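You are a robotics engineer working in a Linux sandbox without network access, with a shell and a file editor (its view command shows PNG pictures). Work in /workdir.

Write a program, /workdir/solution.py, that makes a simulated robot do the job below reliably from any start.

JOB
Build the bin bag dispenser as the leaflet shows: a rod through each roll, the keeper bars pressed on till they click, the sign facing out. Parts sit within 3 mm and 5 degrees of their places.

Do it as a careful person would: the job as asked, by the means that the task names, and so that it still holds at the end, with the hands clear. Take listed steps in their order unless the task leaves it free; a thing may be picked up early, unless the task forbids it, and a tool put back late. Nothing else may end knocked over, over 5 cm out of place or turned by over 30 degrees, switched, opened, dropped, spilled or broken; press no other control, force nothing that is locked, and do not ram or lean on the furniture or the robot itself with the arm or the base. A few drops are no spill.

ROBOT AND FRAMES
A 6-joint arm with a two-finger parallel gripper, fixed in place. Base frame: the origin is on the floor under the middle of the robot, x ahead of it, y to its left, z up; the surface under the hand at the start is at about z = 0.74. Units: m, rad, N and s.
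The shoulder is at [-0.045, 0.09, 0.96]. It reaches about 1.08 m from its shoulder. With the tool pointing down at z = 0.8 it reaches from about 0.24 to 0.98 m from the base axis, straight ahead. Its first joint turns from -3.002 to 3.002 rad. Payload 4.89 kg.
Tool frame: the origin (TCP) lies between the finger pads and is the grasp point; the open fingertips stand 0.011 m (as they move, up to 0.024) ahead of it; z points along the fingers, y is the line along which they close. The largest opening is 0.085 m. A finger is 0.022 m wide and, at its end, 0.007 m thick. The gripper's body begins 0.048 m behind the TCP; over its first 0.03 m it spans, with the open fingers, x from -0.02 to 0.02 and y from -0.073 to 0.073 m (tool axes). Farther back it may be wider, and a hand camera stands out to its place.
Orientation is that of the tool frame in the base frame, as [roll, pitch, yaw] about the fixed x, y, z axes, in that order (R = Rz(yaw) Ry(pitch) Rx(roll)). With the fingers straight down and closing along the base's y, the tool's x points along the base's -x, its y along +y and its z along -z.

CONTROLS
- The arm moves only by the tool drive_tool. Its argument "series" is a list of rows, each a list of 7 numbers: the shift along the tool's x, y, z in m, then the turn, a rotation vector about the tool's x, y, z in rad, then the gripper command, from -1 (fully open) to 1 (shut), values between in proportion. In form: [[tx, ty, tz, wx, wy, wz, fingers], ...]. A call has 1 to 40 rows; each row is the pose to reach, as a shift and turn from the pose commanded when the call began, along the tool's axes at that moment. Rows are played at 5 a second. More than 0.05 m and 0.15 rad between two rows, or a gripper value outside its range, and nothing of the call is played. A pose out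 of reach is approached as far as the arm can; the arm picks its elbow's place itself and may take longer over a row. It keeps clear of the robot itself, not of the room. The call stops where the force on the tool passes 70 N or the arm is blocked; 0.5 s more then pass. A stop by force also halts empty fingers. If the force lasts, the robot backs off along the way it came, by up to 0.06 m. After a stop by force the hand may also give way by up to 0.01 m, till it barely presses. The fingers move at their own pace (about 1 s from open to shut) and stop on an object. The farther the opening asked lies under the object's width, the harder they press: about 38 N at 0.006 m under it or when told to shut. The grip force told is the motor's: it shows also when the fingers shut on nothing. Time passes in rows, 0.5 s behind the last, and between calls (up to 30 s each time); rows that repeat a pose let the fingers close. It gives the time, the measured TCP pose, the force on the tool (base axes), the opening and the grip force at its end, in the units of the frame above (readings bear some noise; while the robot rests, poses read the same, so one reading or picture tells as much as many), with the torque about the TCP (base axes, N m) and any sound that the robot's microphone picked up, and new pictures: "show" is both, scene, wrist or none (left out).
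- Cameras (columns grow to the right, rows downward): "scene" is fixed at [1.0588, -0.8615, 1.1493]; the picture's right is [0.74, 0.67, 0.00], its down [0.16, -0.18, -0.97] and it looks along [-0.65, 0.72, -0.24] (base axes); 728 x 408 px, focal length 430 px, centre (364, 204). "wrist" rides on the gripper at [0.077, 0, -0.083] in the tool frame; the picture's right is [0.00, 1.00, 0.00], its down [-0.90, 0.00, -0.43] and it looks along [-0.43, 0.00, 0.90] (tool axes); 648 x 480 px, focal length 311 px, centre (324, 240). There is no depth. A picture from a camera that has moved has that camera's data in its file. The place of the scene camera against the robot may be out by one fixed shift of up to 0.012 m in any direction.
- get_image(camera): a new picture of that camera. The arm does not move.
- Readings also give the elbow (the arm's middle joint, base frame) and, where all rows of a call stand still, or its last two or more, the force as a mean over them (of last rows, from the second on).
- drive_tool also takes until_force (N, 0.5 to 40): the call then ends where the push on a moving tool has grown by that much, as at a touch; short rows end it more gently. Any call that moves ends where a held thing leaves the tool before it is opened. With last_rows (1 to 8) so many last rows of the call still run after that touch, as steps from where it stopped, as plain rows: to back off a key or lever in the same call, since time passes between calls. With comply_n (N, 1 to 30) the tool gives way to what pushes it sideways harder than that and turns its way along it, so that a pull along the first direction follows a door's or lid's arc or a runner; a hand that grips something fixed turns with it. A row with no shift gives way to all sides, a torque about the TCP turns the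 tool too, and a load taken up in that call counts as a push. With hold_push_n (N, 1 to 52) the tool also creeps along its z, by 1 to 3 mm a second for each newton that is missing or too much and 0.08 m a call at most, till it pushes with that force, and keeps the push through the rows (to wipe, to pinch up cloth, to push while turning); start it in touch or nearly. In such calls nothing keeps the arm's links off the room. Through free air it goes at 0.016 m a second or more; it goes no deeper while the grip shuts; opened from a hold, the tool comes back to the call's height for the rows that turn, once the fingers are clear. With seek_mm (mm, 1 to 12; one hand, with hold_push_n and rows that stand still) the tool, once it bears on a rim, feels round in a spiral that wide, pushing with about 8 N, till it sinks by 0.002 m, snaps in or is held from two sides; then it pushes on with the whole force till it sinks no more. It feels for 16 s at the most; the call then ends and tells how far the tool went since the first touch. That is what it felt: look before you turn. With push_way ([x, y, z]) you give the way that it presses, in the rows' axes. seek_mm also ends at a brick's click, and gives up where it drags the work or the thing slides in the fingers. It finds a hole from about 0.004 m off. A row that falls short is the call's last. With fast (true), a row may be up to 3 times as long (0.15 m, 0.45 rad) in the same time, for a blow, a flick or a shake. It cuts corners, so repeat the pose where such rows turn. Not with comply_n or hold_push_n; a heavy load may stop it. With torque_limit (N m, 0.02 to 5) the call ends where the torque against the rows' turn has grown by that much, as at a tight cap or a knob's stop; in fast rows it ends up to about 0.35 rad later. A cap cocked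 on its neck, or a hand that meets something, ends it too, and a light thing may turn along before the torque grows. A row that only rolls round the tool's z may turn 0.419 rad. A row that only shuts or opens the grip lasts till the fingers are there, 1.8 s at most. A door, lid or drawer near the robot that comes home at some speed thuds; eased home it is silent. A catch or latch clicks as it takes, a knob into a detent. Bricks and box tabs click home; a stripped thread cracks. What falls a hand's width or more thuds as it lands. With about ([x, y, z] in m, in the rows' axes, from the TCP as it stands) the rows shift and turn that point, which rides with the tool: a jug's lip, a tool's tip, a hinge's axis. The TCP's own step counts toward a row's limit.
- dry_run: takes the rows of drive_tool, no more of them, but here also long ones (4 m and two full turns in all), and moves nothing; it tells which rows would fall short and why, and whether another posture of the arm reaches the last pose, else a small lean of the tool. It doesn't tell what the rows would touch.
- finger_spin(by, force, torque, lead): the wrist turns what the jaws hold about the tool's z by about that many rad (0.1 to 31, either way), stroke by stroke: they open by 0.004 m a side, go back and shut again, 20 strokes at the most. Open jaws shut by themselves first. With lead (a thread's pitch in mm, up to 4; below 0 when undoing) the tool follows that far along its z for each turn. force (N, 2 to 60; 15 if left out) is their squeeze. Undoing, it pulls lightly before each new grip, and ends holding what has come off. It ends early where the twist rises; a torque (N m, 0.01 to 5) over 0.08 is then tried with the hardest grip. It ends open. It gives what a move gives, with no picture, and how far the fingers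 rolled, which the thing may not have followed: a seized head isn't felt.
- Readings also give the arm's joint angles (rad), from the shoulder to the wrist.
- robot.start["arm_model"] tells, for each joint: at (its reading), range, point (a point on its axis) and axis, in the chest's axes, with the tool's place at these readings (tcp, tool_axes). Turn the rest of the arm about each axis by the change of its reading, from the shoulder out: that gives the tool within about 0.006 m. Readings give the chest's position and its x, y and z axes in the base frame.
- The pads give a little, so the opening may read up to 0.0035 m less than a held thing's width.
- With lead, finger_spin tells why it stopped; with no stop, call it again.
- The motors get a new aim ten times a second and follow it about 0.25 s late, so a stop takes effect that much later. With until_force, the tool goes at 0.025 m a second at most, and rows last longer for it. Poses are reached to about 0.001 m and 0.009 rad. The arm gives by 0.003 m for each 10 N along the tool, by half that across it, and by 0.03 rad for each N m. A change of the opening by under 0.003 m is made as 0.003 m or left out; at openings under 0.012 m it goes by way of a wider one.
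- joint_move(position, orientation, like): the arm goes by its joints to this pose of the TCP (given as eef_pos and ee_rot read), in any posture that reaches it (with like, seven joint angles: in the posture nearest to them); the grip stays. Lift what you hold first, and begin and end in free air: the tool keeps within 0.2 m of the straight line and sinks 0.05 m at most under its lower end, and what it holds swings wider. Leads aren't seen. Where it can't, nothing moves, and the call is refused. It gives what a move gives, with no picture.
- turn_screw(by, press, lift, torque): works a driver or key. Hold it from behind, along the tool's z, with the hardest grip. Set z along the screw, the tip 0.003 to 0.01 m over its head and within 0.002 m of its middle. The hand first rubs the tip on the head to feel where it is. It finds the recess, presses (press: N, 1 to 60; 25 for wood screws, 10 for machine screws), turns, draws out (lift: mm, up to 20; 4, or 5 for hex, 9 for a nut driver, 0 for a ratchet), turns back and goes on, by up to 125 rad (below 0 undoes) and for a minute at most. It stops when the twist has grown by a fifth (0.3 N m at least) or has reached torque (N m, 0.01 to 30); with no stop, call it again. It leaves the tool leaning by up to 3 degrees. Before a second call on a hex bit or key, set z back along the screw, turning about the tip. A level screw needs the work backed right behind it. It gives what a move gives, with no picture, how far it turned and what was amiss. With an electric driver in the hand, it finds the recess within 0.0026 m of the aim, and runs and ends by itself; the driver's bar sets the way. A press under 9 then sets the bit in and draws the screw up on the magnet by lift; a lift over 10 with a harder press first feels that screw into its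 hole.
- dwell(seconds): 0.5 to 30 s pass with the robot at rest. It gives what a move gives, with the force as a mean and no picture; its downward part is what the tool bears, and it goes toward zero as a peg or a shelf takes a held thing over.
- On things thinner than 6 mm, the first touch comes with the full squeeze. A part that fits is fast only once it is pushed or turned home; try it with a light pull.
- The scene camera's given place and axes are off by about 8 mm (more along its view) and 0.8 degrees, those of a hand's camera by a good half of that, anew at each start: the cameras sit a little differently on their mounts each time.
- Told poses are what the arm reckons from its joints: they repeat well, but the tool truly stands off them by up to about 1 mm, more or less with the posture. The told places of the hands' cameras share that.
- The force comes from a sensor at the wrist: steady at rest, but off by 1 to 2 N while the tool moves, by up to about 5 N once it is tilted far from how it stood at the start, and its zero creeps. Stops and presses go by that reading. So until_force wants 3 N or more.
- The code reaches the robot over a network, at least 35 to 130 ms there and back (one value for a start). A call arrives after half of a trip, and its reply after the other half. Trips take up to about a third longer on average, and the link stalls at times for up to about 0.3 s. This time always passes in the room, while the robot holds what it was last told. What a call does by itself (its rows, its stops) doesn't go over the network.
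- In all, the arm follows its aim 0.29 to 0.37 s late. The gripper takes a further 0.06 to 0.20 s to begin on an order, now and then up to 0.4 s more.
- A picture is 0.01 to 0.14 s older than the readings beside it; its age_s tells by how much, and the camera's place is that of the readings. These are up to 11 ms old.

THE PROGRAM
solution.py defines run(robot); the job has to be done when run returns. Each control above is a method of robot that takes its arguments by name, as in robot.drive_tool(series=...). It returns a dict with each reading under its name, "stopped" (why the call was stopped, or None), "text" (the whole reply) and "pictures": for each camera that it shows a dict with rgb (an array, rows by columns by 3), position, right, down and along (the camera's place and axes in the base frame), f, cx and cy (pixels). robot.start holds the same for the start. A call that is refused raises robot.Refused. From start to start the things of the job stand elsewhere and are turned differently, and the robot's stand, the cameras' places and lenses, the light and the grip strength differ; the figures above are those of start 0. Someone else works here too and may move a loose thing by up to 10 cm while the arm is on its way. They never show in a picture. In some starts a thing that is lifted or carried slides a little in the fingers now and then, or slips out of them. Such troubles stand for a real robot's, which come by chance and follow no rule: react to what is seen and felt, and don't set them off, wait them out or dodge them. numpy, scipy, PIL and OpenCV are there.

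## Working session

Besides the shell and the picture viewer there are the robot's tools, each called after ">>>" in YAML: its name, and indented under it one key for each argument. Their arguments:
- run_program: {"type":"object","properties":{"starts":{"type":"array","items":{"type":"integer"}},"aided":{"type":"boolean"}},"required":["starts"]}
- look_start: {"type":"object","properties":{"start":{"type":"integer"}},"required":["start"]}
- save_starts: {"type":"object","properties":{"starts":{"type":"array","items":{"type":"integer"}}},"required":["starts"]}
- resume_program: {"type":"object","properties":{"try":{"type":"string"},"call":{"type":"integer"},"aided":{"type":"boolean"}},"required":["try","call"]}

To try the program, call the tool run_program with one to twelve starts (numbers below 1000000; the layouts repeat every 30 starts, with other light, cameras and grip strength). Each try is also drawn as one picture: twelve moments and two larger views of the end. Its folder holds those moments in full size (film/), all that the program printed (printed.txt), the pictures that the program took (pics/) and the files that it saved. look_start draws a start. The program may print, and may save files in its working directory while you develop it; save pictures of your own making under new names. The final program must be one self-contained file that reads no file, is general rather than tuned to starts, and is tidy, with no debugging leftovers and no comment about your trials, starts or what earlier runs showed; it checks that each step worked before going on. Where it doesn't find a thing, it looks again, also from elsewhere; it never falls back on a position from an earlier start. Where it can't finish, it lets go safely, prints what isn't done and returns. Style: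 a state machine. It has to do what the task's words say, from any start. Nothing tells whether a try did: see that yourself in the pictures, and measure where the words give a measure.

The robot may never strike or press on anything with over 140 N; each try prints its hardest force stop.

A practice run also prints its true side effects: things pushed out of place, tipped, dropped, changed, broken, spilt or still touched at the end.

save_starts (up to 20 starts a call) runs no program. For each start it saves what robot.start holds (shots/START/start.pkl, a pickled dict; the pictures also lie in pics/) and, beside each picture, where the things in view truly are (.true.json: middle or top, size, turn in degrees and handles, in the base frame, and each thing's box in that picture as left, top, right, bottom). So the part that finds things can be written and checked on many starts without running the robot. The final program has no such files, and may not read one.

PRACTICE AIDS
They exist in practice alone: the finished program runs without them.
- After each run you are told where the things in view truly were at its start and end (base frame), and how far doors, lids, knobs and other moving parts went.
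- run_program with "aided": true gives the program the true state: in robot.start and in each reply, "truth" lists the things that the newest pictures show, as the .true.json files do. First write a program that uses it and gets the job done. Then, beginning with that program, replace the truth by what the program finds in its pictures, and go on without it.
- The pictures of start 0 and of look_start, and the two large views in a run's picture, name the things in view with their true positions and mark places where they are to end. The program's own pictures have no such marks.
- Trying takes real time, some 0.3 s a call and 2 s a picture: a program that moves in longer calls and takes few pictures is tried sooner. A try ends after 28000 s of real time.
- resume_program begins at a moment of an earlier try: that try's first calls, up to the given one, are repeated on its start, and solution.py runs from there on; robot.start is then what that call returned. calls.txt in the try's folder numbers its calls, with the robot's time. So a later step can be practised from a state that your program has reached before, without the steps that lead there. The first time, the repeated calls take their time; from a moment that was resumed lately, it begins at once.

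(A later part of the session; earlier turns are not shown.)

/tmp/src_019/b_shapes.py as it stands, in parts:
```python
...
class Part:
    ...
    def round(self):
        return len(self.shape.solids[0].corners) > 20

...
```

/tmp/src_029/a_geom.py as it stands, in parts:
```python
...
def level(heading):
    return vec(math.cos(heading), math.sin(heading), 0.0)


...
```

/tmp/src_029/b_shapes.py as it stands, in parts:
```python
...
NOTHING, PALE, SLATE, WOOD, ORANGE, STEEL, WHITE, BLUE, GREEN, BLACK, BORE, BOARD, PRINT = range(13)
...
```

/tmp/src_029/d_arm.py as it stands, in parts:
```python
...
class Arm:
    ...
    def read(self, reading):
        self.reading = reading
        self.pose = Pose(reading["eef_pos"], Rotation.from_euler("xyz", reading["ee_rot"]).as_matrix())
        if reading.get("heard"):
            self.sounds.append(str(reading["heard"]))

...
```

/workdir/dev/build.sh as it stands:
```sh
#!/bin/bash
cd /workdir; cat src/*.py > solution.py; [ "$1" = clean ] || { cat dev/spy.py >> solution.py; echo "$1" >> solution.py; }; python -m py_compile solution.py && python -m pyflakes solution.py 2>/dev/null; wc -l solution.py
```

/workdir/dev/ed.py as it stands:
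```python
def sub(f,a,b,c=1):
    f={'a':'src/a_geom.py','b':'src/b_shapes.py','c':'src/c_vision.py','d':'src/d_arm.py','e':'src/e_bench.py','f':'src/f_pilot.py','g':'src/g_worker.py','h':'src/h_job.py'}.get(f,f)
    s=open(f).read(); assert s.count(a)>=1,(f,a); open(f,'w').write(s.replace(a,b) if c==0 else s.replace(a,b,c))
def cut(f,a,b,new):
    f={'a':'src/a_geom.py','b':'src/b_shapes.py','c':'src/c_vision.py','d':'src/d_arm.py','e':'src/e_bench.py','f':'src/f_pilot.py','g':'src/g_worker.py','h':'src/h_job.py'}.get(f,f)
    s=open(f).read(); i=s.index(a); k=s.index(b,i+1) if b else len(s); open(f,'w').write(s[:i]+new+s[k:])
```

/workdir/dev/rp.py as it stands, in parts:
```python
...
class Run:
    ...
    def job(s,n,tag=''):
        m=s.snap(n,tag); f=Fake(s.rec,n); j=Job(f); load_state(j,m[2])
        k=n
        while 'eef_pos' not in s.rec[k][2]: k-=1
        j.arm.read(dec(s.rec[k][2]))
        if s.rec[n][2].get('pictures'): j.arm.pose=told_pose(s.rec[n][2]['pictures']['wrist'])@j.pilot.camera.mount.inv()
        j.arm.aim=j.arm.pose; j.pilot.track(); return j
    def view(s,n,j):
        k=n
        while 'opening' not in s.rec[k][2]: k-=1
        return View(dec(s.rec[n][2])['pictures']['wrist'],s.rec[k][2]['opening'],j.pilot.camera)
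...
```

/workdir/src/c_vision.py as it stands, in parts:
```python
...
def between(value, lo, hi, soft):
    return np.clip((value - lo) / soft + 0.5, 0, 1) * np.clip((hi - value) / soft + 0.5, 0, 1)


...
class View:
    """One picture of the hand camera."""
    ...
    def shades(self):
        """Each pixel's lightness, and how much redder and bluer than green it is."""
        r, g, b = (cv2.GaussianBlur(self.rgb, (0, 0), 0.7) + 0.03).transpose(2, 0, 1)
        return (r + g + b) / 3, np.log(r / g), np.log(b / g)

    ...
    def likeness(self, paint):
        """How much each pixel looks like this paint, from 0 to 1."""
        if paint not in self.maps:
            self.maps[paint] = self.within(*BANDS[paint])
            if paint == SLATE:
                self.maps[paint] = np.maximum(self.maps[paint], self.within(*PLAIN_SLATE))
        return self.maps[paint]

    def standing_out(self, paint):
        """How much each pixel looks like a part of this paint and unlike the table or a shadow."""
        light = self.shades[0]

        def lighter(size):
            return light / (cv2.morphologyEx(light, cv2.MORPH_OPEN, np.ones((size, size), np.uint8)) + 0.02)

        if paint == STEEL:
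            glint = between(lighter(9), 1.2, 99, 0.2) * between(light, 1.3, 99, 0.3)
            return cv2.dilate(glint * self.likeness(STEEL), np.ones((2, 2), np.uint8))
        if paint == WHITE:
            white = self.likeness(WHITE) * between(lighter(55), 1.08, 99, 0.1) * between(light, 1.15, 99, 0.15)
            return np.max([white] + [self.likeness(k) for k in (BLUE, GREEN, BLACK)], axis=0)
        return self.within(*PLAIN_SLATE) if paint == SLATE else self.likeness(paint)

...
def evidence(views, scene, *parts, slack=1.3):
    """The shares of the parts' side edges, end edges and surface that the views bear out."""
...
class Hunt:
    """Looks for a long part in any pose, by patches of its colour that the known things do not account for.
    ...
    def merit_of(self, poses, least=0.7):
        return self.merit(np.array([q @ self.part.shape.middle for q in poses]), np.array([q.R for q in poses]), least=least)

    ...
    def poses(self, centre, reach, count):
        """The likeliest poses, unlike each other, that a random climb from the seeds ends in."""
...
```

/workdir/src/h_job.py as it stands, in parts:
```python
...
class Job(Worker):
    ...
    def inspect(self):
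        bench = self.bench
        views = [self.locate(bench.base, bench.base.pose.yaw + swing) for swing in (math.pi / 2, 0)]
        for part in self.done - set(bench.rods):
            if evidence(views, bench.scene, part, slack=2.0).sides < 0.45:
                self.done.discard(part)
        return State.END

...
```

View /workdir/v/a.png

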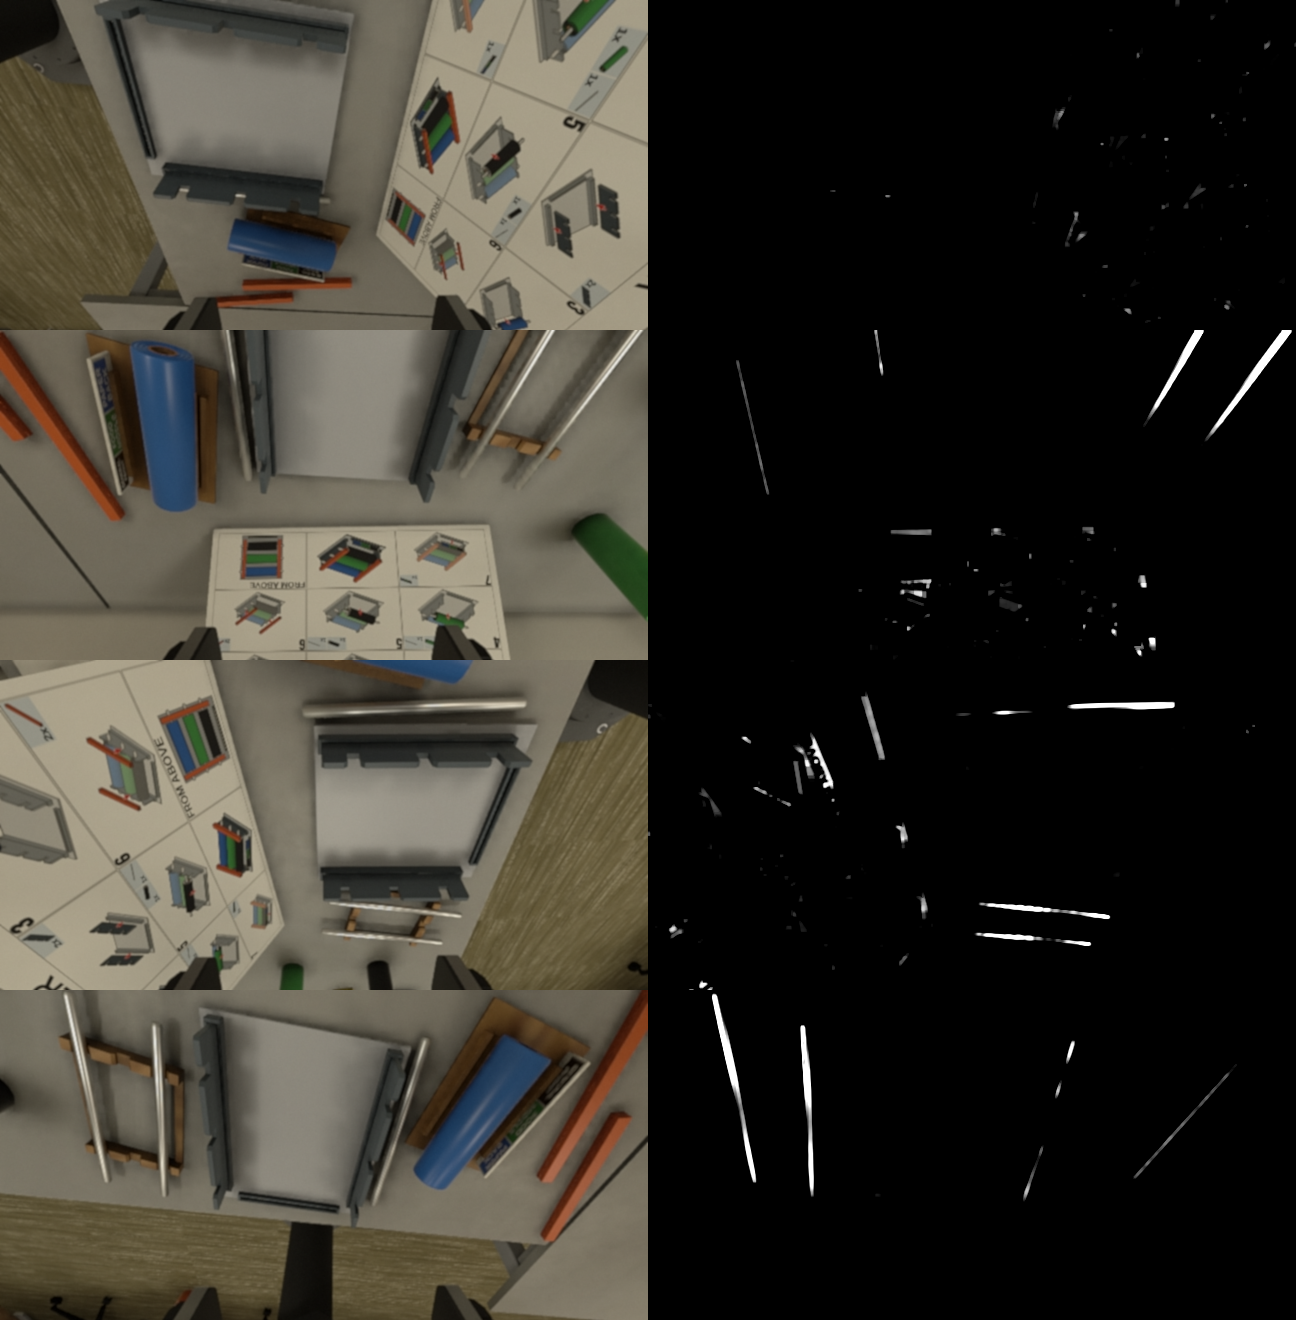

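```bash
cd /workdir && cat dev/huntb.py | head -30; grep -l "fallen.*rod " runs/0[23]*/log.txt | while read f; do grep "fallen.* rod " $f | sed "s#^#$(basename $(dirname $f))#" | cut -c1-130; done | head -50; grep -n "def between" -A4 src/c_vision.py
```

```text
exec(open('dev/rp.py').read())
def test(k,ns,pick,snapn=None,tag='',centre=None,reach=0.22,show=False,berths=True):
    r=Run(k); j=r.job(snapn or ns[-1],tag); b=j.bench; p=pick(b); vs=[r.view(n,j) for n in ns]; before=p.pose; c=p.centre if centre is None else centre
    T=[t for n in ns for t in r.rec[n][2].get('truth') or []]
    if not p.lost: b.lose(p)
    if not berths: p.berths=[]
    t=time.time(); log=[]
    g=b.guesses
    def spyg(h,*a):
        for f in g(h,*a):
            log.append('%s %.2f/%.2f e%.0f'%(p.carrier.name[:5],h.merit_of([p.pose],0.3 if p.threaded else 0.7)[0],0 if p in b.rods else b.merit(vs,h.scene_+[p],[p]),np.linalg.norm(err(p,T)))); yield f
    Hunt.scene_=b.scene; b.guesses=spyg
    ok=b.find_again(vs,p,c+(0.03,-0.04,0),reach)
    print(k,p.name,ok,p.carrier.name,err(p,T).round(1),p.pose.R[2].round(2),'%.1fs'%(time.time()-t),'|',' | '.join(log[:6]))
    if show:
        h=Hunt(vs,[q for q in b.scene if q is not p],p)
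        save([draw(v,b.scene+[p]*p.lost,[p]) for v in vs[:2]]+[(np.dstack([im[...,1]*0.3,im[...,0],im[...,0]])*255).astype(np.uint8) for im in h.images[:2]])
    return j
if __name__=='__main__' and sys.argv[0].endswith('huntb.py'):
    test('19_0',(38,40,42),lambda b:b.plates[0],show=True)
    for k in ('19_3','19_7','18_2'):
        for pick in (lambda b:b.plates[0],lambda b:b.keepers[0],lambda b:b.rods[0],lambda b:b.sign):
            test(k,(18,20,22,24),pick,24,'== PLATE',berths=False)
022_start12  fallen#114 rod True heap [0.225 0.545 0.766] [-0.  0.  1.] err [0.5, 1.9, 5.7] tilt 90
022_start12  fallen#126 rod True heap [0.225 0.545 0.766] [-0.  0.  1.] err [0.5, 1.9, 5.7] tilt 90
022_start12  fallen#138 rod True heap [0.225 0.545 0.766] [-0.  0.  1.] err [0.5, 1.9, 5.7] tilt 90
022_start12  fallen#180 rod False blue roll [0.552 0.308 0.779] [-0. -0.  1.] err [0.4, 8.7, 0.6] tilt 90
022_start12  fallen#188 rod False blue roll [0.552 0.308 0.779] [-0. -0.  1.] err [0.4, 8.7, 0.6] tilt 90
022_start12  fallen#204 rod False blue roll [0.552 0.308 0.779] [-0. -0.  1.] err [0.4, 8.7, 0.6] tilt 90
022_start12  fallen#231 rod True heap [0.25  0.514 0.766] [-0. -0.  1.] err [0.4, 2.9, 5.9] tilt 90
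022_start12  fallen#239 rod False blue roll [0.552 0.308 0.779] [-0. -0.  1.] err [0.2, 8.4, 0.6] tilt 90
022_start12  fallen#247 rod False blue roll [0.552 0.308 0.779] [-0. -0.  1.] err [0.2, 8.4, 0.6] tilt 90
022_start12  fallen#263 rod False blue roll [0.552 0.308 0.779] [-0. -0.  1.] err [0.2, 8.4, 0.6] tilt 90
022_start12  fallen#290 rod True heap [0.245 0.511 0.766] [-0.   -0.01  1.  ] err [-0.9, -1.6, 6.3] tilt 90
022_start12  fallen#298 rod False blue roll [0.552 0.308 0.779] [-0. -0.  1.] err [0.1, 8.2, 0.6] tilt 90
022_start12  fallen#306 rod False blue roll [0.552 0.308 0.779] [-0. -0.  1.] err [0.1, 8.2, 0.6] tilt 90
022_start12  fallen#322 rod False blue roll [0.552 0.308 0.779] [-0. -0.  1.] err [0.1, 8.2, 0.6] tilt 90
022_start13  fallen#261 rod True heap [0.575 0.246 0.755] [-0.    0.02  1.  ] err [-0.7, -4.2, 3.0] tilt 90
022_start13  fallen#316 rod True green roll [0.577 0.249 0.757] [ 0.   -0.01  1.  ] err [1.2, -0.1, 5.1] tilt 90
022_start15  fallen#214 rod False green roll [0.661 0.24  0.778] [0. 0. 1.] err [0.0, -1.6, 0.4] tilt 90
022_start15  fallen#222 rod True green roll [0.661 0.24  0.778] [0. 0. 1.] err [0.0, -1.6, 0.4] tilt 90
022_start17  fallen#168 rod True heap [0.272 0.688 0.763] [-0.    0.01  1.  ] err [0.5, 2.4, 3.4] tilt 90
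022_start17  fallen#176 rod True heap [0.315 0.621 0.764] [-0.   -0.01  1.  ] err [-1.0, -1.4, 3.6] tilt 90
022_start8  fallen#150 rod True blue roll [0.571 0.179 0.777] [0. 0. 1.] err [-0.3, -1.8, -1.4] tilt 90
025_start18  fallen#214 rod True rod rest [0.379 0.534 0.76 ] [0. 0. 1.] err [-0.7, -1.6, 0.5] tilt 90
025_start20  fallen#309 rod True heap [0.191 0.554 0.76 ] [ 0.   -0.01  1.  ] err [0.6, 1.0, -0.5] tilt 90
025_start20  fallen#337 rod True heap [0.192 0.554 0.759] [ 0.   -0.01  1.  ] err [0.6, -1.5, -0.6] tilt 90
025_start20  fallen#365 rod True rod rest [0.192 0.551 0.76 ] [0. 0. 1.] err [-0.8, -0.4, 0.5] tilt 90
026_start0  fallen#115 rod True rod rest [0.224 0.575 0.761] [0. 0. 1.] err [1.2, -0.0, 0.9] tilt 90
026_start0  fallen#143 rod True rod rest [0.226 0.578 0.761] [0. 0. 1.] err [0.2, 1.6, 0.9] tilt 90
026_start0  fallen#171 rod True rod rest [0.226 0.578 0.761] [0. 0. 1.] err [0.9, -0.5, 0.9] tilt 90
026_start5  fallen#215 rod True rod rest [0.398 0.601 0.76 ] [0. 0. 1.] err [0.1, -2.4, -0.2] tilt 90
026_start6  fallen#276 rod True heap [0.258 0.471 0.76 ] [-0.   -0.01  1.  ] err [1.5, 1.1, 0.1] tilt 90
026_start6  fallen#311 rod True heap [0.259 0.47  0.76 ] [ 0.   -0.01  1.  ] err [-0.1, -0.3, -0.1] tilt 90
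026_start6  fallen#346 rod True heap [0.26 0.47 0.76] [ 0.   -0.01  1.  ] err [0.1, -1.1, -0.2] tilt 90
029_start1  fallen#131 rod True heap [0.586 0.478 0.759] [0.   0.05 1.  ] err [1.7, -1.2, -0.3] tilt 93
029_start14  fallen#133 rod True rod rest [0.333 0.526 0.76 ] [0. 0. 1.] err [0.5, -3.6, 0.0] tilt 90
029_start17  fallen#137 rod False heap [0.538 0.559 0.77 ] [ 0.19 -0.54  0.82] err [-23.9, 99.7, 100.4] tilt 90
029_start17  fallen#145 rod False heap [0.538 0.559 0.77 ] [ 0.19 -0.54  0.82] err [-23.9, 99.7, 100.4] tilt 90
029_start17  fallen#161 rod False heap [0.538 0.559 0.77 ] [ 0.19 -0.54  0.82] err [-23.9, 99.7, 100.4] tilt 90
029_start17  fallen#219 rod False blue roll [0.465 0.531 0.77 ] [0.01 0.   1.  ] err [-0.9, -35.6, 0.7] tilt 90
029_start17  fallen#227 rod False heap [0.538 0.559 0.77 ] [ 0.19 -0.54  0.82] err [61.3, 12.4, -4.4] tilt 90
029_start17  fallen#235 rod False heap [0.538 0.559 0.77 ] [ 0.19 -0.54  0.82] err [61.3, 12.4, -4.4] tilt 90
029_start17  fallen#251 rod False heap [0.538 0.559 0.77 ] [ 0.19 -0.54  0.82] err [61.3, 12.4, -4.4] tilt 90
029_start8  fallen#137 rod True rod rest [0.305 0.492 0.759] [0. 0. 1.] err [-0.6, -1.0, -0.7] tilt 90
029_start8  fallen#195 rod False blue roll [0.563 0.276 0.762] [-0.1   0.01  0.99] err [-0.3, 4.7, -0.4] tilt 90
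5:def between(value, lo, hi, soft):
6-    return np.clip((value - lo) / soft + 0.5, 0, 1) * np.clip((hi - value) / soft + 0.5, 0, 1)
7-
8-
9-def told_pose(picture):
```

```bash
cd /workdir && cat > /tmp/t3.py <<'E'
exec(open('dev/rp.py').read())
import time
base=View.standing_out
def variant(lo,rel):
    def so(self,paint):
        if paint!=STEEL: return base(self,paint)
        light=self.shades[0]; l=light/(cv2.morphologyEx(light,cv2.MORPH_OPEN,np.ones((9,9),np.uint8))+0.02)
        return cv2.dilate(between(l,rel,99,0.2)*between(light,lo,99,0.3)*self.likeness(STEEL),np.ones((2,2),np.uint8))
    View.standing_out=so
for r,n in (('29_17',137),('29_17',145),('29_17',227),('29_1',131),('29_14',133),('29_8',137),('25_20',309),('26_6',276)):
    R=Run(r); j=R.job(n,'fallen'); b=j.bench
    ns=[k for k in range(n-6,n+1) if R.rec[k][2].get('pictures')]
    views=[R.view(k,j) for k in ns]
    T={tuple(t['centre']):t for k in ns for t in R.rec[k][2]['truth'] if t['name']=='rod'}.values()
    rod=[q for q in b.rods if q.lost and not q.threaded] or [q for q in b.rods if q.carrier is b.astray] or [q for q in b.rods if q.berths]
    rod=rod[0]; scene=[p for p in b.scene if p is not rod]
    t=max(T,key=lambda t:min([np.linalg.norm(q.centre-t['centre']) for q in scene if q in b.rods]+[1]))
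    out=[]
    for lo,rel in ((1.3,1.2),(1.05,1.2),(0.85,1.25),(0.7,1.3)):
        variant(lo,rel); h=Hunt(views,scene,rod); ps=h.poses(np.array(t['centre'])+(0.03,0.05,0),0.22,8); m=h.merit_of(ps)
        good=np.array([np.linalg.norm(p.p-t['centre'])<0.02 for p in ps]); far=np.array([np.linalg.norm(np.cross(p.p-t['centre'],level(math.radians(t['yaw']+90))))>0.03 for p in ps])
        k=np.argmax(m*good)
        out.append('%.2f(%s)/%.2f'%((m*good).max(),((ps[k].R.T@(ps[k].p-t['centre']))*1000).round().astype(int) if good.any() else '',(m*far).max()))
    print(r,n,*out)
E
python /tmp/t3.py
```

```text
29_17 137 0.00()/0.15 0.49([ 1 -2 -1])/0.27 0.69([ 1 -2  1])/0.41 0.75([ 0 -2  0])/0.00
29_17 145 0.30([0 1 2])/0.18 0.51([ 1 -2 -1])/0.35 0.73([-1  2  0])/0.00 0.77([ 0 -2  0])/0.00
29_17 227 0.00()/0.15 0.56([ 0 -1 -1])/0.29 0.70([ 0 -1  0])/0.42 0.68([ 0  1 -1])/0.44
29_1 131 0.61([ 0  0 -2])/0.34 0.83([1 1 1])/0.00 0.82([-1  4 -1])/0.00 0.76([ 1  2 -1])/0.00
29_14 133 0.70([ 0 -2  0])/0.00 0.89([1 3 0])/0.00 0.94([ 0 -4  1])/0.00 0.90([ 0 -4  1])/0.00
29_8 137 0.69([-2  1  1])/0.00 0.84([-1  4  2])/0.00 0.87([ 2 -4 -2])/0.00 0.83([1 4 2])/0.00
25_20 309 0.70([ 0  1 -1])/0.00 0.83([ 1 -2  1])/0.00 0.81([ 0 -2 -1])/0.00 0.79([ 1 -2  1])/0.00
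26_6 276 0.67([0 1 1])/0.00 0.90([ 0 -3 -1])/0.00 0.88([ 1 -3  0])/0.00 0.83([ 0 -2 -1])/0.00
```

```bash
cd /workdir && python - <<'E'
exec(open('dev/ed.py').read())
sub('c','between(lighter(9), 1.2, 99, 0.2) * between(light, 1.3, 99, 0.3)','between(lighter(9), 1.25, 99, 0.2) * between(light, 0.9, 99, 0.3)')
E
dev/lg 29_17 333 | cut -c1-150; cat > /tmp/t3.py <<'E'
exec(open('dev/rp.py').read())
R=Run('29_17'); j=R.job(339); vs=[R.view(n,j) for n in (337,339)]
for p in j.bench.plates+j.bench.rolls[:1]: print(p.name,[np.round(evidence([v],j.bench.scene,p,slack=2.0),2) for v in vs],np.round(evidence(vs,j.bench.scene,p,slack=2.0),2))
import glob
for d in sorted(glob.glob('runs/028_*')):
    r=d[5:8]+'_'+d.split('start')[1]; R=Run(r); ns=[m[0] for m in R.models if m[1]=='seen base'][-2:]
    j=R.job(ns[-1],'seen base'); vs=[R.view(n,j) for n in ns]; b=j.bench
    print(r,[round(float(evidence(vs,b.scene,p,slack=2.0).sides),2) for p in b.plates+b.rolls+b.keepers+[b.sign]])
E
python /tmp/t3.py
```

```text
== TRIM 333 t 780.8 cpu 211
  seen#335 base True 97/100/97 err [-0.1, -1.3, 0.0] tilt 0
  seen#335 blue roll True 96/65/97 err [-0.4, 0.3, -0.5] tilt 90
== INSPECT 335 t 784.6 cpu 212
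  seen#337 base True 98/63/99 err [-0.4, -0.6, 0.0] tilt 0
  seen#339 base True 93/92/98 err [-0.1, -0.7, 0.0] tilt 0
VERDICT 11 side 0.1, side 0.7, rod 0.9(-0.7), black 387.9(-382.7), rod 137.6(128.0), green 430.0(-391.4), rod 175.1(-170.1), blue 1.3(0.0), colour 325
side plate [array([0.4 , 0.56, 0.98]), array([0.39, 0.56, 0.97])] [0.39 0.56 0.98]
side plate [array([0.84, 0.9 , 0.97]), array([0.86, 0.94, 0.99])] [0.85 0.92 0.98]
blue roll [array([1.  , 0.92, 0.95]), array([0.93, 0.89, 0.94])] [0.96 0.91 0.94]
028_20 [1.0, 1.0, 0.99, 0.92, 0.79, 0.52, 1.0, 1.0]
028_22 [1.0, 1.0, 0.99, 0.89, 0.92, 0.95, 0.97, 1.0]
028_23 [1.0, 0.88, 0.98, 0.98, 0.88, 0.99, 0.9, 1.0]
028_24 [1.0, 1.0, 0.86, 0.56, 0.57, 0.96, 0.95, 1.0]
028_25 [1.0, 1.0, 0.95, 0.93, 0.78, 0.97, 0.94, 1.0]
028_27 [1.0, 1.0, 0.93, 0.92, 0.88, 0.94, 0.92, 1.0]
028_28 [1.0, 1.0, 0.96, 0.96, 0.86, 0.99, 0.94, 1.0]
028_7 [0.75, 1.0, 0.93, 0.83, 0.75, 0.94, 0.99, 1.0]
```

```bash
cd /workdir && python - <<'E'
exec(open('dev/ed.py').read())
sub('h','evidence(views, bench.scene, part, slack=2.0).sides < 0.45','evidence(views, bench.scene, part, slack=3.0).sides < 0.4')
E
dev/build.sh "DROPS=(1,['plate','bar','sign'],(8,20)); ONLY=lambda j,p: p not in j.bench.rolls"; rm -rf /tmp/src_033; cp -r src /tmp/src_033
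```

```text
2627 solution.py
```

>>> run_program:
  starts: [14,15,16,18,19,21,8,11]
  aided: true

```text
start 14: the program ran to its end; ended at 183 s after 79 calls; force stops 0; side effects: none; picture: runs/033_start14/film.png
truly, at the start (base frame, m): dispenser base middle [0.485, 0.381, 0.752], turned -135.0 degrees; side plate middle [0.631, 0.293, 0.779], turned -48.0 degrees; side plate middle [0.661, 0.259, 0.779], turned -48.0 degrees; rod middle [0.308, 0.559, 0.76], turned -43.0 degrees; black bag roll middle [0.341, 0.729, 0.822], turned 174.0 degrees; rod middle [0.337, 0.531, 0.76], turned -43.0 degrees; green bag roll middle [0.204, 0.705, 0.822], turned 134.0 degrees; rod middle [0.366, 0.504, 0.76], turned -43.0 degrees; blue bag roll middle [0.164, 0.582, 0.822], turned -92.0 degrees; colour sign middle [0.691, 0.226, 0.764], turned -138.0 degrees; keeper bar middle [0.846, 0.136, 0.748], turned -36.0 degrees; keeper bar middle [0.716, 0.156, 0.748], turned 144.0 degrees; plate rack middle [0.661, 0.259, 0.75], turned -48.0 degrees
truly, at the end (base frame, m): dispenser base middle [0.485, 0.381, 0.752], turned -135.0 degrees; side plate middle [0.429, 0.309, 0.853], turned 45.0 degrees; side plate middle [0.662, 0.26, 0.779], turned -48.0 degrees; rod middle [0.308, 0.559, 0.76], turned -43.0 degrees; black bag roll middle [0.341, 0.729, 0.822], turned 174.0 degrees; rod middle [0.337, 0.531, 0.76], turned -43.0 degrees; green bag roll middle [0.204, 0.705, 0.822], turned 134.0 degrees; rod middle [0.366, 0.504, 0.76], turned -43.0 degrees; blue bag roll middle [0.164, 0.582, 0.822], turned -92.0 degrees; colour sign middle [0.692, 0.226, 0.764], turned -138.0 degrees; keeper bar middle [0.846, 0.136, 0.748], turned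 -36.0 degrees; keeper bar middle [0.716, 0.156, 0.748], turned 144.0 degrees; rod rest middle [0.338, 0.53, 0.751], turned 47.0 degrees; plate rack middle [0.662, 0.259, 0.75], turned -48.0 degrees; dispenser leaflet middle [0.691, 0.558, 0.873], turned -46.0 degrees
Setback while trying to stand a side plate in its channel: the part has slipped out of the fingers.

                    ~~~~~~~~~~^^^^^^^^
  File "solution.py", line 571, in shows
    return self.sample(self.clear, pixels[None])[0] > 0
           ~~~~~~~~~~~^^^^^^^^^^^^^^^^^^^^^^^^^^
  File "solution.py", line 568, in sample
    return cv2.remap(image, pixels[..., 0], pixels[..., 1], cv2.INTER_LINEAR)
           ~~~~~~~~~^^^^^^^^^^^^^^^^^^^^^^^^^^^^^^^^^^^^^^^^^^^^^^^^^^^^^^^^^
cv2.error: OpenCV(4.12.0) /io/opencv/modules/imgproc/src/imgwarp.cpp:1713: error: (-215:Assertion failed) dst.cols < SHRT_MAX && dst.rows < SHRT_MAX && src.cols < SHRT_MAX && src.rows < SHRT_MAX in function 'remap'

start 15: the program ran to its end; ended at 912 s after 360 calls; force stops 0; side effects: bd keeper0 on the floor; picture: runs/033_start15/film.png
truly, at the start (base frame, m): dispenser base middle [0.598, 0.462, 0.752], turned -44.0 degrees; side plate middle [0.664, 0.271, 0.779], turned -50.0 degrees; side plate middle [0.693, 0.237, 0.779], turned -50.0 degrees; rod middle [0.345, 0.64, 0.76], turned -43.0 degrees; black bag roll middle [0.347, 0.433, 0.822], turned 26.0 degrees; rod middle [0.374, 0.613, 0.76], turned -43.0 degrees; green bag roll middle [0.28, 0.758, 0.822], turned 91.0 degrees; rod middle [0.403, 0.585, 0.76], turned -43.0 degrees; blue bag roll middle [0.274, 0.476, 0.822], turned -125.0 degrees; colour sign middle [0.722, 0.203, 0.764], turned -140.0 degrees; keeper bar middle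 [0.849, 0.171, 0.748], turned -44.0 degrees; keeper bar middle [0.768, 0.158, 0.748], turned -52.0 degrees; plate rack middle [0.693, 0.237, 0.75], turned -50.0 degrees
truly, at the end (base frame, m): dispenser base middle [0.597, 0.463, 0.752], turned -44.0 degrees; side plate middle [0.673, 0.405, 0.781], turned 136.0 degrees; side plate middle [0.535, 0.536, 0.781], turned -44.0 degrees; rod middle [0.345, 0.64, 0.76], turned -43.0 degrees; black bag roll middle [0.347, 0.433, 0.822], turned 26.0 degrees; rod middle [0.374, 0.613, 0.76], turned -43.0 degrees; green bag roll middle [0.28, 0.758, 0.822], turned 91.0 degrees; rod middle [0.403, 0.585, 0.76], turned -43.0 degrees; blue bag roll middle [0.274, 0.476, 0.822], turned -125.0 degrees; colour sign middle [0.721, 0.203, 0.764], turned -140.0 degrees; keeper bar middle [0.767, 0.159, 0.748], turned -52.0 degrees; plate rack middle [0.693, 0.237, 0.75], turned -50.0 degrees
Setback while trying to stand a side plate in its channel: the part has slipped out of the fingers.
Setback while trying to press a keeper bar on: the part has slipped out of the fingers.
Setback while trying to stand a fallen part on its end: the part has slipped out of the fingers.
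Setback while trying to press a keeper bar on: the keeper bar has not been found.
Setback while trying to press a keeper bar on: the keeper bar has not been found.
Setback while trying to press a keeper bar on: the keeper bar has not been found.
Setback while trying to press a keeper bar on: the keeper bar has not been found.
Setback while trying to press a keeper bar on: the keeper bar has not been found.
Not done: blue roll, green roll, black roll, keeper bar, keeper bar, sign.

start 16: the program ran to its end; ended at 361 s after 132 calls; force stops 0; side effects: none; picture: runs/033_start16/film.png
truly, at the start (base frame, m): dispenser base middle [0.501, 0.469, 0.752], turned -46.0 degrees; side plate middle [0.633, 0.357, 0.779], turned -45.0 degrees; side plate middle [0.665, 0.325, 0.779], turned -45.0 degrees; rod middle [0.297, 0.695, 0.76], turned -42.0 degrees; black bag roll middle [0.205, 0.793, 0.822], turned 122.0 degrees; rod middle [0.327, 0.668, 0.76], turned -42.0 degrees; green bag roll middle [0.296, 0.879, 0.822], turned -61.0 degrees; rod middle [0.356, 0.641, 0.76], turned -42.0 degrees; blue bag roll middle [0.108, 0.719, 0.822], turned 122.0 degrees; colour sign middle [0.697, 0.293, 0.764], turned -135.0 degrees; keeper bar middle [0.793, 0.15, 0.748], turned 129.0 degrees; keeper bar middle [0.841, 0.326, 0.748], turned -62.0 degrees; rod rest middle [0.328, 0.667, 0.751], turned 48.0 degrees
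truly, at the end (base frame, m): dispenser base middle [0.501, 0.469, 0.752], turned -46.0 degrees; side plate middle [0.572, 0.406, 0.789], turned -46.0 degrees; side plate middle [0.665, 0.325, 0.779], turned -45.0 degrees; rod middle [0.297, 0.695, 0.76], turned -42.0 degrees; black bag roll middle [0.205, 0.793, 0.822], turned 122.0 degrees; rod middle [0.327, 0.668, 0.76], turned -42.0 degrees; green bag roll middle [0.296, 0.879, 0.822], turned -61.0 degrees; rod middle [0.356, 0.641, 0.76], turned -42.0 degrees; blue bag roll middle [0.108, 0.719, 0.822], turned 122.0 degrees; colour sign middle [0.697, 0.293, 0.764], turned -135.0 degrees; keeper bar middle [0.793, 0.15, 0.748], turned 129.0 degrees; keeper bar middle [0.841, 0.326, 0.748], turned -62.0 degrees; dispenser leaflet middle [0.71, 0.637, 0.873], turned -51.0 degrees; plate rack middle [0.665, 0.325, 0.75], turned -45.0 degrees
Setback while trying to stand a side plate in its channel: the part has slipped out of the fingers.
Setback while trying to stand a side plate in its channel: the side plate is not where it was.
Setback while trying to stand a side plate in its channel: the side plate is not where it was.
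Setback while trying to stand a side plate in its channel: the side plate is not where it was.
Setback while trying to stand a side plate in its channel: the side plate is not where it was.
Setback while trying to stand a side plate in its channel: the side plate is not where it was.
Setback while trying to stand a side plate in its channel: the side plate is not where it was.
Not done: side plate, side plate, blue roll, green roll, black roll, keeper bar, keeper bar, sign.

start 18: the program ran to its end; ended at 509 s after 216 calls; force stops 1, the hardest at 86 N; side effects: none; picture: runs/033_start18/film.png
truly, at the start (base frame, m): dispenser base middle [0.602, 0.404, 0.752], turned -49.0 degrees; side plate middle [0.728, 0.296, 0.779], turned -40.0 degrees; side plate middle [0.763, 0.268, 0.779], turned -40.0 degrees; rod middle [0.378, 0.534, 0.76], turned -36.0 degrees; black bag roll middle [0.255, 0.562, 0.822], turned -139.0 degrees; rod middle [0.41, 0.511, 0.76], turned -36.0 degrees; green bag roll middle [0.247, 0.692, 0.822], turned 142.0 degrees; rod middle [0.443, 0.487, 0.76], turned -36.0 degrees; blue bag roll middle [0.472, 0.74, 0.822], turned -6.0 degrees; colour sign middle [0.797, 0.239, 0.764], turned -130.0 degrees; keeper bar middle [0.825, 0.179, 0.748], turned -45.0 degrees; keeper bar middle [0.796, 0.092, 0.748], turned -48.0 degrees; rod rest middle [0.411, 0.51, 0.751], turned 54.0 degrees; plate rack middle [0.763, 0.268, 0.75], turned -40.0 degrees
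truly, at the end (base frame, m): dispenser base middle [0.602, 0.404, 0.752], turned -49.0 degrees; side plate middle [0.673, 0.339, 0.781], turned -49.0 degrees; side plate middle [0.547, 0.482, 0.781], turned -48.0 degrees; rod middle [0.378, 0.534, 0.76], turned -36.0 degrees; black bag roll middle [0.255, 0.562, 0.822], turned -139.0 degrees; rod middle [0.41, 0.511, 0.76], turned -36.0 degrees; green bag roll middle [0.247, 0.692, 0.822], turned 142.0 degrees; rod middle [0.443, 0.487, 0.76], turned -36.0 degrees; blue bag roll middle [0.472, 0.74, 0.822], turned -6.0 degrees; colour sign middle [0.797, 0.24, 0.764], turned -129.0 degrees; keeper bar middle [0.862, 0.175, 0.77], turned 143.0 degrees; keeper bar middle [0.797, 0.091, 0.748], turned -48.0 degrees; plate rack middle [0.763, 0.268, 0.75], turned -39.0 degrees; dispenser leaflet middle [0.802, 0.565, 0.873], turned -47.0 degrees
Setback while trying to stand a side plate in its channel: the part has slipped out of the fingers.
Setback while trying to press a keeper bar on: the part has slipped out of the fingers.
Setback while trying to stand a fallen part on its end: the part has slipped out of the fingers.
Setback while trying to press a keeper bar on: the arm was held up on its way.
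Setback while trying to press a keeper bar on: no longer in its place: keeper bar.
Setback while trying to press a keeper bar on: no longer in its place: keeper bar.
Not done: blue roll, green roll, black roll, keeper bar, keeper bar, sign.

start 19: the program ran to its end; ended at 718 s after 327 calls; force stops 0; side effects: none; picture: runs/033_start19/film.png
truly, at the start (base frame, m): dispenser base middle [0.561, 0.488, 0.752], turned -45.0 degrees; side plate middle [0.695, 0.381, 0.779], turned -51.0 degrees; side plate middle [0.723, 0.347, 0.779], turned -51.0 degrees; rod middle [0.374, 0.682, 0.76], turned -51.0 degrees; black bag roll middle [0.478, 0.857, 0.822], turned 40.0 degrees; rod middle [0.399, 0.651, 0.76], turned -51.0 degrees; green bag roll middle [0.274, 0.694, 0.822], turned -73.0 degrees; rod middle [0.425, 0.62, 0.76], turned -51.0 degrees; blue bag roll middle [0.197, 0.624, 0.822], turned -98.0 degrees; colour sign middle [0.752, 0.312, 0.764], turned -141.0 degrees; keeper bar middle [0.792, 0.231, 0.748], turned -45.0 degrees; keeper bar middle [0.865, 0.202, 0.748], turned 119.0 degrees; plate rack middle [0.723, 0.347, 0.75], turned -51.0 degrees
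truly, at the end (base frame, m): dispenser base middle [0.561, 0.488, 0.752], turned -45.0 degrees; side plate middle [0.635, 0.428, 0.781], turned -45.0 degrees; side plate middle [0.501, 0.563, 0.781], turned -45.0 degrees; rod middle [0.374, 0.682, 0.76], turned -51.0 degrees; black bag roll middle [0.478, 0.857, 0.822], turned 40.0 degrees; rod middle [0.399, 0.651, 0.76], turned -51.0 degrees; green bag roll middle [0.274, 0.694, 0.822], turned -73.0 degrees; rod middle [0.425, 0.62, 0.76], turned -51.0 degrees; blue bag roll middle [0.197, 0.624, 0.822], turned -98.0 degrees; colour sign middle [0.692, 0.363, 0.819], turned 128.0 degrees; keeper bar middle [0.635, 0.428, 0.815], turned 135.0 degrees; keeper bar middle [0.501, 0.563, 0.815], turned -45.0 degrees; plate rack middle [0.71, 0.341, 0.75], turned -52.0 degrees; dispenser leaflet middle [0.747, 0.648, 0.873], turned -45.0 degrees
Setback while trying to stand a side plate in its channel: the part has slipped out of the fingers.
Setback while trying to stand a side plate in its channel: the side plate does not go home.
Setback while trying to press a keeper bar on: the part has slipped out of the fingers.
Setback while trying to press a keeper bar on: the part has slipped out of the fingers.
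Setback while trying to stand the sign in its slot: the part has slipped out of the fingers.
Setback while trying to stand a fallen part on its end: there is no room to take the sign.
Setback while trying to stand a fallen part on its end: there is no room to take the sign.
Setback while trying to stand a fallen part on its end: the fingers did not shut on the sign.
Setback while trying to stand a fallen part on its end: the sign is not under the hand.
Setback while trying to stand a fallen part on its end: the sign sits askew in the fingers.
Not done: blue roll, green roll, black roll, sign.

start 21: the program ran to its end; ended at 511 s after 199 calls; force stops 0; side effects: none; picture: runs/033_start21/film.png
truly, at the start (base frame, m): dispenser base middle [0.496, 0.55, 0.752], turned 139.0 degrees; side plate middle [0.622, 0.424, 0.779], turned -30.0 degrees; side plate middle [0.661, 0.401, 0.779], turned -30.0 degrees; rod middle [0.323, 0.736, 0.76], turned -46.0 degrees; black bag roll middle [0.122, 0.707, 0.822], turned -141.0 degrees; rod middle [0.35, 0.707, 0.76], turned -46.0 degrees; green bag roll middle [0.306, 0.875, 0.822], turned -159.0 degrees; rod middle [0.378, 0.678, 0.76], turned -46.0 degrees; blue bag roll middle [0.201, 0.756, 0.822], turned 101.0 degrees; colour sign middle [0.7, 0.379, 0.764], turned -120.0 degrees; keeper bar middle [0.783, 0.356, 0.748], turned -43.0 degrees; keeper bar middle [0.738, 0.237, 0.748], turned -39.0 degrees
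truly, at the end (base frame, m): dispenser base middle [0.496, 0.55, 0.752], turned 139.0 degrees; side plate middle [0.416, 0.604, 0.853], turned -41.0 degrees; side plate middle [0.675, 0.386, 0.779], turned -24.0 degrees; rod middle [0.323, 0.736, 0.76], turned -46.0 degrees; black bag roll middle [0.122, 0.707, 0.822], turned -141.0 degrees; rod middle [0.35, 0.707, 0.76], turned -46.0 degrees; green bag roll middle [0.306, 0.875, 0.822], turned -159.0 degrees; rod middle [0.378, 0.678, 0.76], turned -46.0 degrees; blue bag roll middle [0.201, 0.756, 0.822], turned 101.0 degrees; colour sign middle [0.713, 0.368, 0.764], turned -114.0 degrees; keeper bar middle [0.783, 0.356, 0.748], turned -43.0 degrees; keeper bar middle [0.738, 0.237, 0.748], turned -39.0 degrees; rod rest middle [0.351, 0.706, 0.751], turned 44.0 degrees; dispenser leaflet middle [0.705, 0.705, 0.873], turned -47.0 degrees
Setback while trying to stand a side plate in its channel: the part has slipped out of the fingers.
Setback while trying to stand a fallen part on its end: there is no room to take the side plate.
Setback while trying to stand a fallen part on its end: the fingers did not shut on the side plate.
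Setback while trying to stand a side plate in its channel: the side plate is not where it was.
Setback while trying to stand a side plate in its channel: the side plate sits askew in the fingers.
Setback while trying to stand a side plate in its channel: the side plate sits askew in the fingers.
Not done: side plate, side plate, blue roll, green roll, black roll, keeper bar, keeper bar, sign.

start 8: the program ran to its end; ended at 502 s after 199 calls; force stops 0; side effects: none; picture: runs/033_start8/film.png
truly, at the start (base frame, m): dispenser base middle [0.424, 0.315, 0.752], turned -41.0 degrees; side plate middle [0.562, 0.21, 0.779], turned -39.0 degrees; side plate middle [0.597, 0.182, 0.779], turned -39.0 degrees; rod middle [0.245, 0.483, 0.76], turned -40.0 degrees; black bag roll middle [0.205, 0.55, 0.822], turned -18.0 degrees; rod middle [0.276, 0.457, 0.76], turned -40.0 degrees; green bag roll middle [0.273, 0.641, 0.822], turned 113.0 degrees; rod middle [0.306, 0.432, 0.76], turned -40.0 degrees; blue bag roll middle [0.124, 0.608, 0.822], turned 82.0 degrees; colour sign middle [0.632, 0.153, 0.764], turned -129.0 degrees; keeper bar middle [0.754, 0.181, 0.748], turned 142.0 degrees; keeper bar middle [0.699, 0.014, 0.748], turned -28.0 degrees; plate rack middle [0.597, 0.182, 0.75], turned -39.0 degrees; dispenser leaflet middle [0.663, 0.488, 0.873], turned -37.0 degrees; rod rest middle [0.276, 0.457, 0.751], turned 50.0 degrees
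truly, at the end (base frame, m): dispenser base middle [0.425, 0.315, 0.752], turned -41.0 degrees; side plate middle [0.595, 0.251, 0.756], turned -48.0 degrees; side plate middle [0.617, 0.176, 0.779], turned -48.0 degrees; rod middle [0.245, 0.483, 0.76], turned -40.0 degrees; black bag roll middle [0.205, 0.55, 0.822], turned -18.0 degrees; rod middle [0.276, 0.457, 0.76], turned -40.0 degrees; green bag roll middle [0.273, 0.641, 0.822], turned 113.0 degrees; rod middle [0.306, 0.432, 0.76], turned -40.0 degrees; blue bag roll middle [0.124, 0.608, 0.822], turned 82.0 degrees; colour sign middle [0.647, 0.142, 0.764], turned -138.0 degrees; keeper bar middle [0.754, 0.181, 0.748], turned 142.0 degrees; keeper bar middle [0.699, 0.014, 0.748], turned -28.0 degrees; dispenser leaflet middle [0.663, 0.488, 0.873], turned -37.0 degrees; plate rack middle [0.617, 0.176, 0.75], turned -48.0 degrees
Setback while trying to stand a side plate in its channel: the arm was held up on its way.
Setback while trying to stand a side plate in its channel: the side plate does not go home.
Setback while trying to stand a fallen part on its end: there is no room to take the side plate.
Setback while trying to stand a fallen part on its end: there is no room to take the side plate.
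Setback while trying to stand a fallen part on its end: there is no room to take the side plate.
Setback while trying to stand a fallen part on its end: no longer in its place: plate rack.
Setback while trying to stand a fallen part on its end: there is no room to take the side plate.
Not done: side plate, side plate, blue roll, green roll, black roll, keeper bar, keeper bar, sign.

start 11: the program ran to its end; ended at 759 s after 280 calls; force stops 0; side effects: none; picture: runs/033_start11/film.png
truly, at the start (base frame, m): dispenser base middle [0.481, 0.453, 0.752], turned -45.0 degrees; side plate middle [0.598, 0.322, 0.779], turned -45.0 degrees; side plate middle [0.629, 0.29, 0.779], turned -45.0 degrees; rod middle [0.293, 0.627, 0.76], turned -45.0 degrees; black bag roll middle [0.165, 0.595, 0.822], turned 29.0 degrees; rod middle [0.321, 0.598, 0.76], turned -45.0 degrees; green bag roll middle [0.228, 0.785, 0.822], turned 38.0 degrees; rod middle [0.349, 0.57, 0.76], turned -45.0 degrees; blue bag roll middle [0.347, 0.829, 0.822], turned -40.0 degrees; colour sign middle [0.661, 0.258, 0.764], turned -135.0 degrees; keeper bar middle [0.745, 0.098, 0.748], turned 149.0 degrees; keeper bar middle [0.699, 0.199, 0.748], turned 147.0 degrees; plate rack middle [0.629, 0.29, 0.75], turned -45.0 degrees; dispenser leaflet middle [0.676, 0.648, 0.873], turned -45.0 degrees
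truly, at the end (base frame, m): dispenser base middle [0.481, 0.453, 0.752], turned -45.0 degrees; side plate middle [0.555, 0.393, 0.781], turned -45.0 degrees; side plate middle [0.42, 0.526, 0.781], turned -45.0 degrees; rod middle [0.293, 0.627, 0.76], turned -45.0 degrees; black bag roll middle [0.165, 0.595, 0.822], turned 29.0 degrees; rod middle [0.321, 0.598, 0.76], turned -45.0 degrees; green bag roll middle [0.228, 0.785, 0.822], turned 38.0 degrees; rod middle [0.349, 0.57, 0.76], turned -45.0 degrees; blue bag roll middle [0.347, 0.829, 0.822], turned -40.0 degrees; colour sign middle [0.661, 0.258, 0.764], turned -135.0 degrees; keeper bar middle [0.705, 0.16, 0.748], turned -39.0 degrees; keeper bar middle [0.699, 0.199, 0.748], turned 147.0 degrees; plate rack middle [0.629, 0.29, 0.75], turned -45.0 degrees
Setback while trying to stand a side plate in its channel: the part has slipped out of the fingers.
Setback while trying to press a keeper bar on: the part has slipped out of the fingers.
Setback while trying to stand a fallen part on its end: the keeper bar sits askew in the fingers.
Setback while trying to stand a fallen part on its end: the keeper bar sits askew in the fingers.
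Setback while trying to stand a fallen part on its end: the keeper bar sits askew in the fingers.
Setback while trying to stand a fallen part on its end: the arm was held up on its way.
Setback while trying to stand a fallen part on its end: the keeper bar sits askew in the fingers.
Setback while trying to stand a fallen part on its end: the keeper bar sits askew in the fingers.
Not done: blue roll, green roll, black roll, keeper bar, keeper bar, sign.
```

```bash
cd /workdir; grep -A30 Traceback runs/033_start14/log.txt | grep -A1 'File' | grep -v '^--' | cut -c1-150 | tail -22; echo; dev/lg 33_16 24 80 | cut -c1-150; echo; ALL=1 dev/lg 33_8 24 50 | cut -c1-170
```

```text
    try: _run(spy)
  File "solution.py", line 2514, in run
    Job(robot).run()
  File "solution.py", line 1857, in run
    state = handlers[state]()
  File "solution.py", line 2058, in fit_plate
    if not self.fetch_flat(plate):
  File "solution.py", line 1972, in fetch_flat
    self.take(part, grip)
  File "solution.py", line 1663, in take
    self.grasp(part, grip)
  File "solution.py", line 1651, in grasp
    self.hover(part, grip)
  File "solution.py", line 1637, in hover
    view = self.look()
  File "solution.py", line 1577, in look
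    gone = self.bench.gone(view)
  File "solution.py", line 2588, in g
    r=f(self,*a,**k); show(self,r,*a,**k); return r
  File "solution.py", line 1249, in gone
    colours = {p: view.colours(p, scene) for p in scene if p.carrier in (self.table, self.astray) and p is not self.leaflet}
  File "solution.py", line 623, in colours

  seen#26 plate rack True 100/84/89 err [0.8, 0.7, 0.6] tilt 0
  seen#26 side plate True 88/100/95 err [1.0, 0.3, 0.6] tilt 0
  one#28 plate rack True [0.85, 0.75, 0.89] err [0.3, 0.6, 0.6] tilt 0
    .30 t=82.9 8r 7 [0.6077, 0.332, 0.8155] F[-0.1, 0.3, -0.1] o=0.0224
  load#34 side plate 95/80/89 [-36.0, 0.2, 35.0] pitch -0.0 slope 0.1 err [0.7, -0.1, 0.8] tilt 0
    .37 DROP plate row 3/5 [0.5496, 0.3827, 0.9326] o=0.0
!! the part has slipped out of the fingers
  fallen#46 side plate True base [0.574 0.406 0.782] [0. 0. 1.] err [1.7, 1.8, -7.4] tilt 5
== PLATE 46 t 111.4 cpu 59
  seen#48 base True 100/76/98 err [1.3, 0.6, 0.6] tilt 0
  seen#48 side plate False 20/73/99 err [1.3, 1.7, -7.4] tilt 5
  seen#48 side plate False 20/73/99 err [1.3, 1.7, -7.4] tilt 5
  seen#50 base True 89/90/95 err [1.1, 1.0, 0.6] tilt 0
  seen#50 side plate False 35/76/99 err [1.4, 1.9, -7.4] tilt 5
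  seen#50 side plate False 35/77/99 err [1.4, 1.9, -7.4] tilt 5
!! the side plate is not where it was
  fallen#60 side plate True base [0.574 0.406 0.782] [-0.  0.  1.] err [1.5, 1.7, -7.4] tilt 5
== PLATE 60 t 150.4 cpu 67
  seen#62 base True 100/82/98 err [1.1, 0.7, 0.6] tilt 0
  seen#62 side plate False 18/77/99 err [1.0, 1.7, -7.4] tilt 5
  seen#62 side plate False 18/79/99 err [1.0, 1.7, -7.4] tilt 5
  seen#64 base True 87/95/94 err [1.0, 0.9, 0.6] tilt 0
  seen#64 side plate False 31/74/99 err [1.2, 1.7, -7.4] tilt 5
  seen#64 side plate False 29/74/99 err [1.2, 1.7, -7.4] tilt 5
!! the side plate is not where it was
  fallen#74 side plate True base [0.574 0.406 0.782] [-0.01  0.    1.  ] err [1.5, 1.7, -7.4] tilt 5
== PLATE 74 t 189.9 cpu 74
  seen#76 base True 100/84/98 err [1.1, 1.1, 0.6] tilt 0
  seen#76 side plate False 20/74/99 err [1.0, 2.0, -7.4] tilt 5
  seen#76 side plate False 20/74/99 err [1.0, 2.0, -7.4] tilt 5
  seen#78 base True 88/95/95 err [1.4, 0.8, 0.6] tilt 0
  seen#78 side plate False 35/71/99 err [1.7, 1.7, -7.4] tilt 5
  seen#78 side plate False 35/71/99 err [1.7, 1.7, -7.4] tilt 5
!! the side plate is not where it was

    .25 t=75.5 19r  [0.622, 0.2326, 1.024] F[-0.1, -0.1, -0.1] o=0.0851
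  seen#26 plate rack True 77/78/91 err [0.7, 0.2, -0.7] tilt 0
  seen#26 side plate True 90/100/94 err [0.5, 0.3, -0.7] tilt 0
    .27 t=78.4 7r  [0.5397, 0.1824, 0.8739] F[0.5, 0.3, 0.4] o=0.0217
  one#28 plate rack True [0.89, 0.81, 0.87] err [-0.0, 0.5, -0.7] tilt 0
    .29 t=80.5 4r  [0.5392, 0.1831, 0.8437] F[0.8, -0.6, 0.0] o=0.0217
    .30 t=82.8 8r 7 [0.5396, 0.1834, 0.8141] F[0.7, -0.6, -0.2] o=0.0217
    .31 t=84.2 1r  [0.5396, 0.1833, 0.814] F[0.7, -0.3, 0.3] o=0.0059
    .32 t=85.5 3r  [0.5394, 0.1833, 0.8439] F[0.2, -0.1, -1.7] o=0.0059
    .33 t=87.0 4r  [0.5394, 0.1832, 0.8735] F[0.0, 0.2, -1.0] o=0.0059
  load#34 side plate 100/83/85 [-35.1, -0.1, 34.9] pitch 0.3 slope -0.2 err [0.2, 0.4, -0.4] tilt 0
    .35 t=88.9 5r  [0.4792, 0.2338, 0.9305] F[0.6, -0.5, -0.7] o=0.0059
  load#36 side plate 88/88/94 [-35.0, 0.1, 34.8] pitch 0.4 slope -0.3 err [-0.1, 0.7, -0.5] tilt 0
  one#36 base True [0.97, 0.84, 0.96] err [0.0, -0.2, -0.7] tilt 0
    .37 t=91.0 5r  [0.4793, 0.2333, 0.8428] F[0.7, 0.2, -0.3] o=0.0059
  load#38 side plate 86/86/95 [-35.0, 0.1, 34.9] pitch 0.4 slope -0.3 err [0.1, 0.4, -0.1] tilt 0
  one#38 base True [0.96, 1.0, 0.97] err [-0.2, -0.3, -0.7] tilt 0
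    .41 DROP plate row 1/3 [0.4791, 0.2333, 0.8352] o=0.0059
!! the arm was held up on its way
    .42 t=96.2 3r  [0.4791, 0.2333, 0.8655] F[0.8, -0.4, -1.1] o=0.0059
    .43 t=97.7 4r  [0.479, 0.2331, 0.8954] F[0.2, -0.5, -0.7] o=0.0059
== PLATE 44 t 97.7 cpu 60
    .45 t=101.6 4r  [0.4799, 0.2347, 0.9371] F[0.4, -0.4, -1.4] o=0.0059
  load#46 side plate 73/44/95 [-33.5, -0.1, 41.2] pitch 0.3 slope -0.3 err [-0.2, 0.3, 12.6] tilt 1
  one#46 base True [0.93, 0.8, 0.98] err [-0.1, -0.1, -0.7] tilt 0
    .47 t=106.2 5r  [0.4802, 0.2348, 0.8494] F[-0.2, 0.0, -0.3] o=0.0059
  load#48 side plate 51/47/96 [-33.5, 0.4, 41.3] pitch 0.3 slope -0.0 err [-0.3, -0.5, 13.1] tilt 0
  one#48 base True [1.0, 1.0, 0.96] err [-0.0, -0.1, -0.7] tilt 0
    .49 t=109.8 3r  [0.4786, 0.2327, 0.8434] F[-5.1, -5.9, 7.2] o=0.0059
    .50 t=111.4 14r 14 [0.479, 0.2328, 0.84] F[-1.5, -3.7, 1.8] o=0.0059 TOUCH 6
  load#51 side plate 81/80/97 [-35.7, -0.0, 52.0] pitch -2.8 slope 3.1 err [0.2, 0.1, -0.1] tilt 4
```

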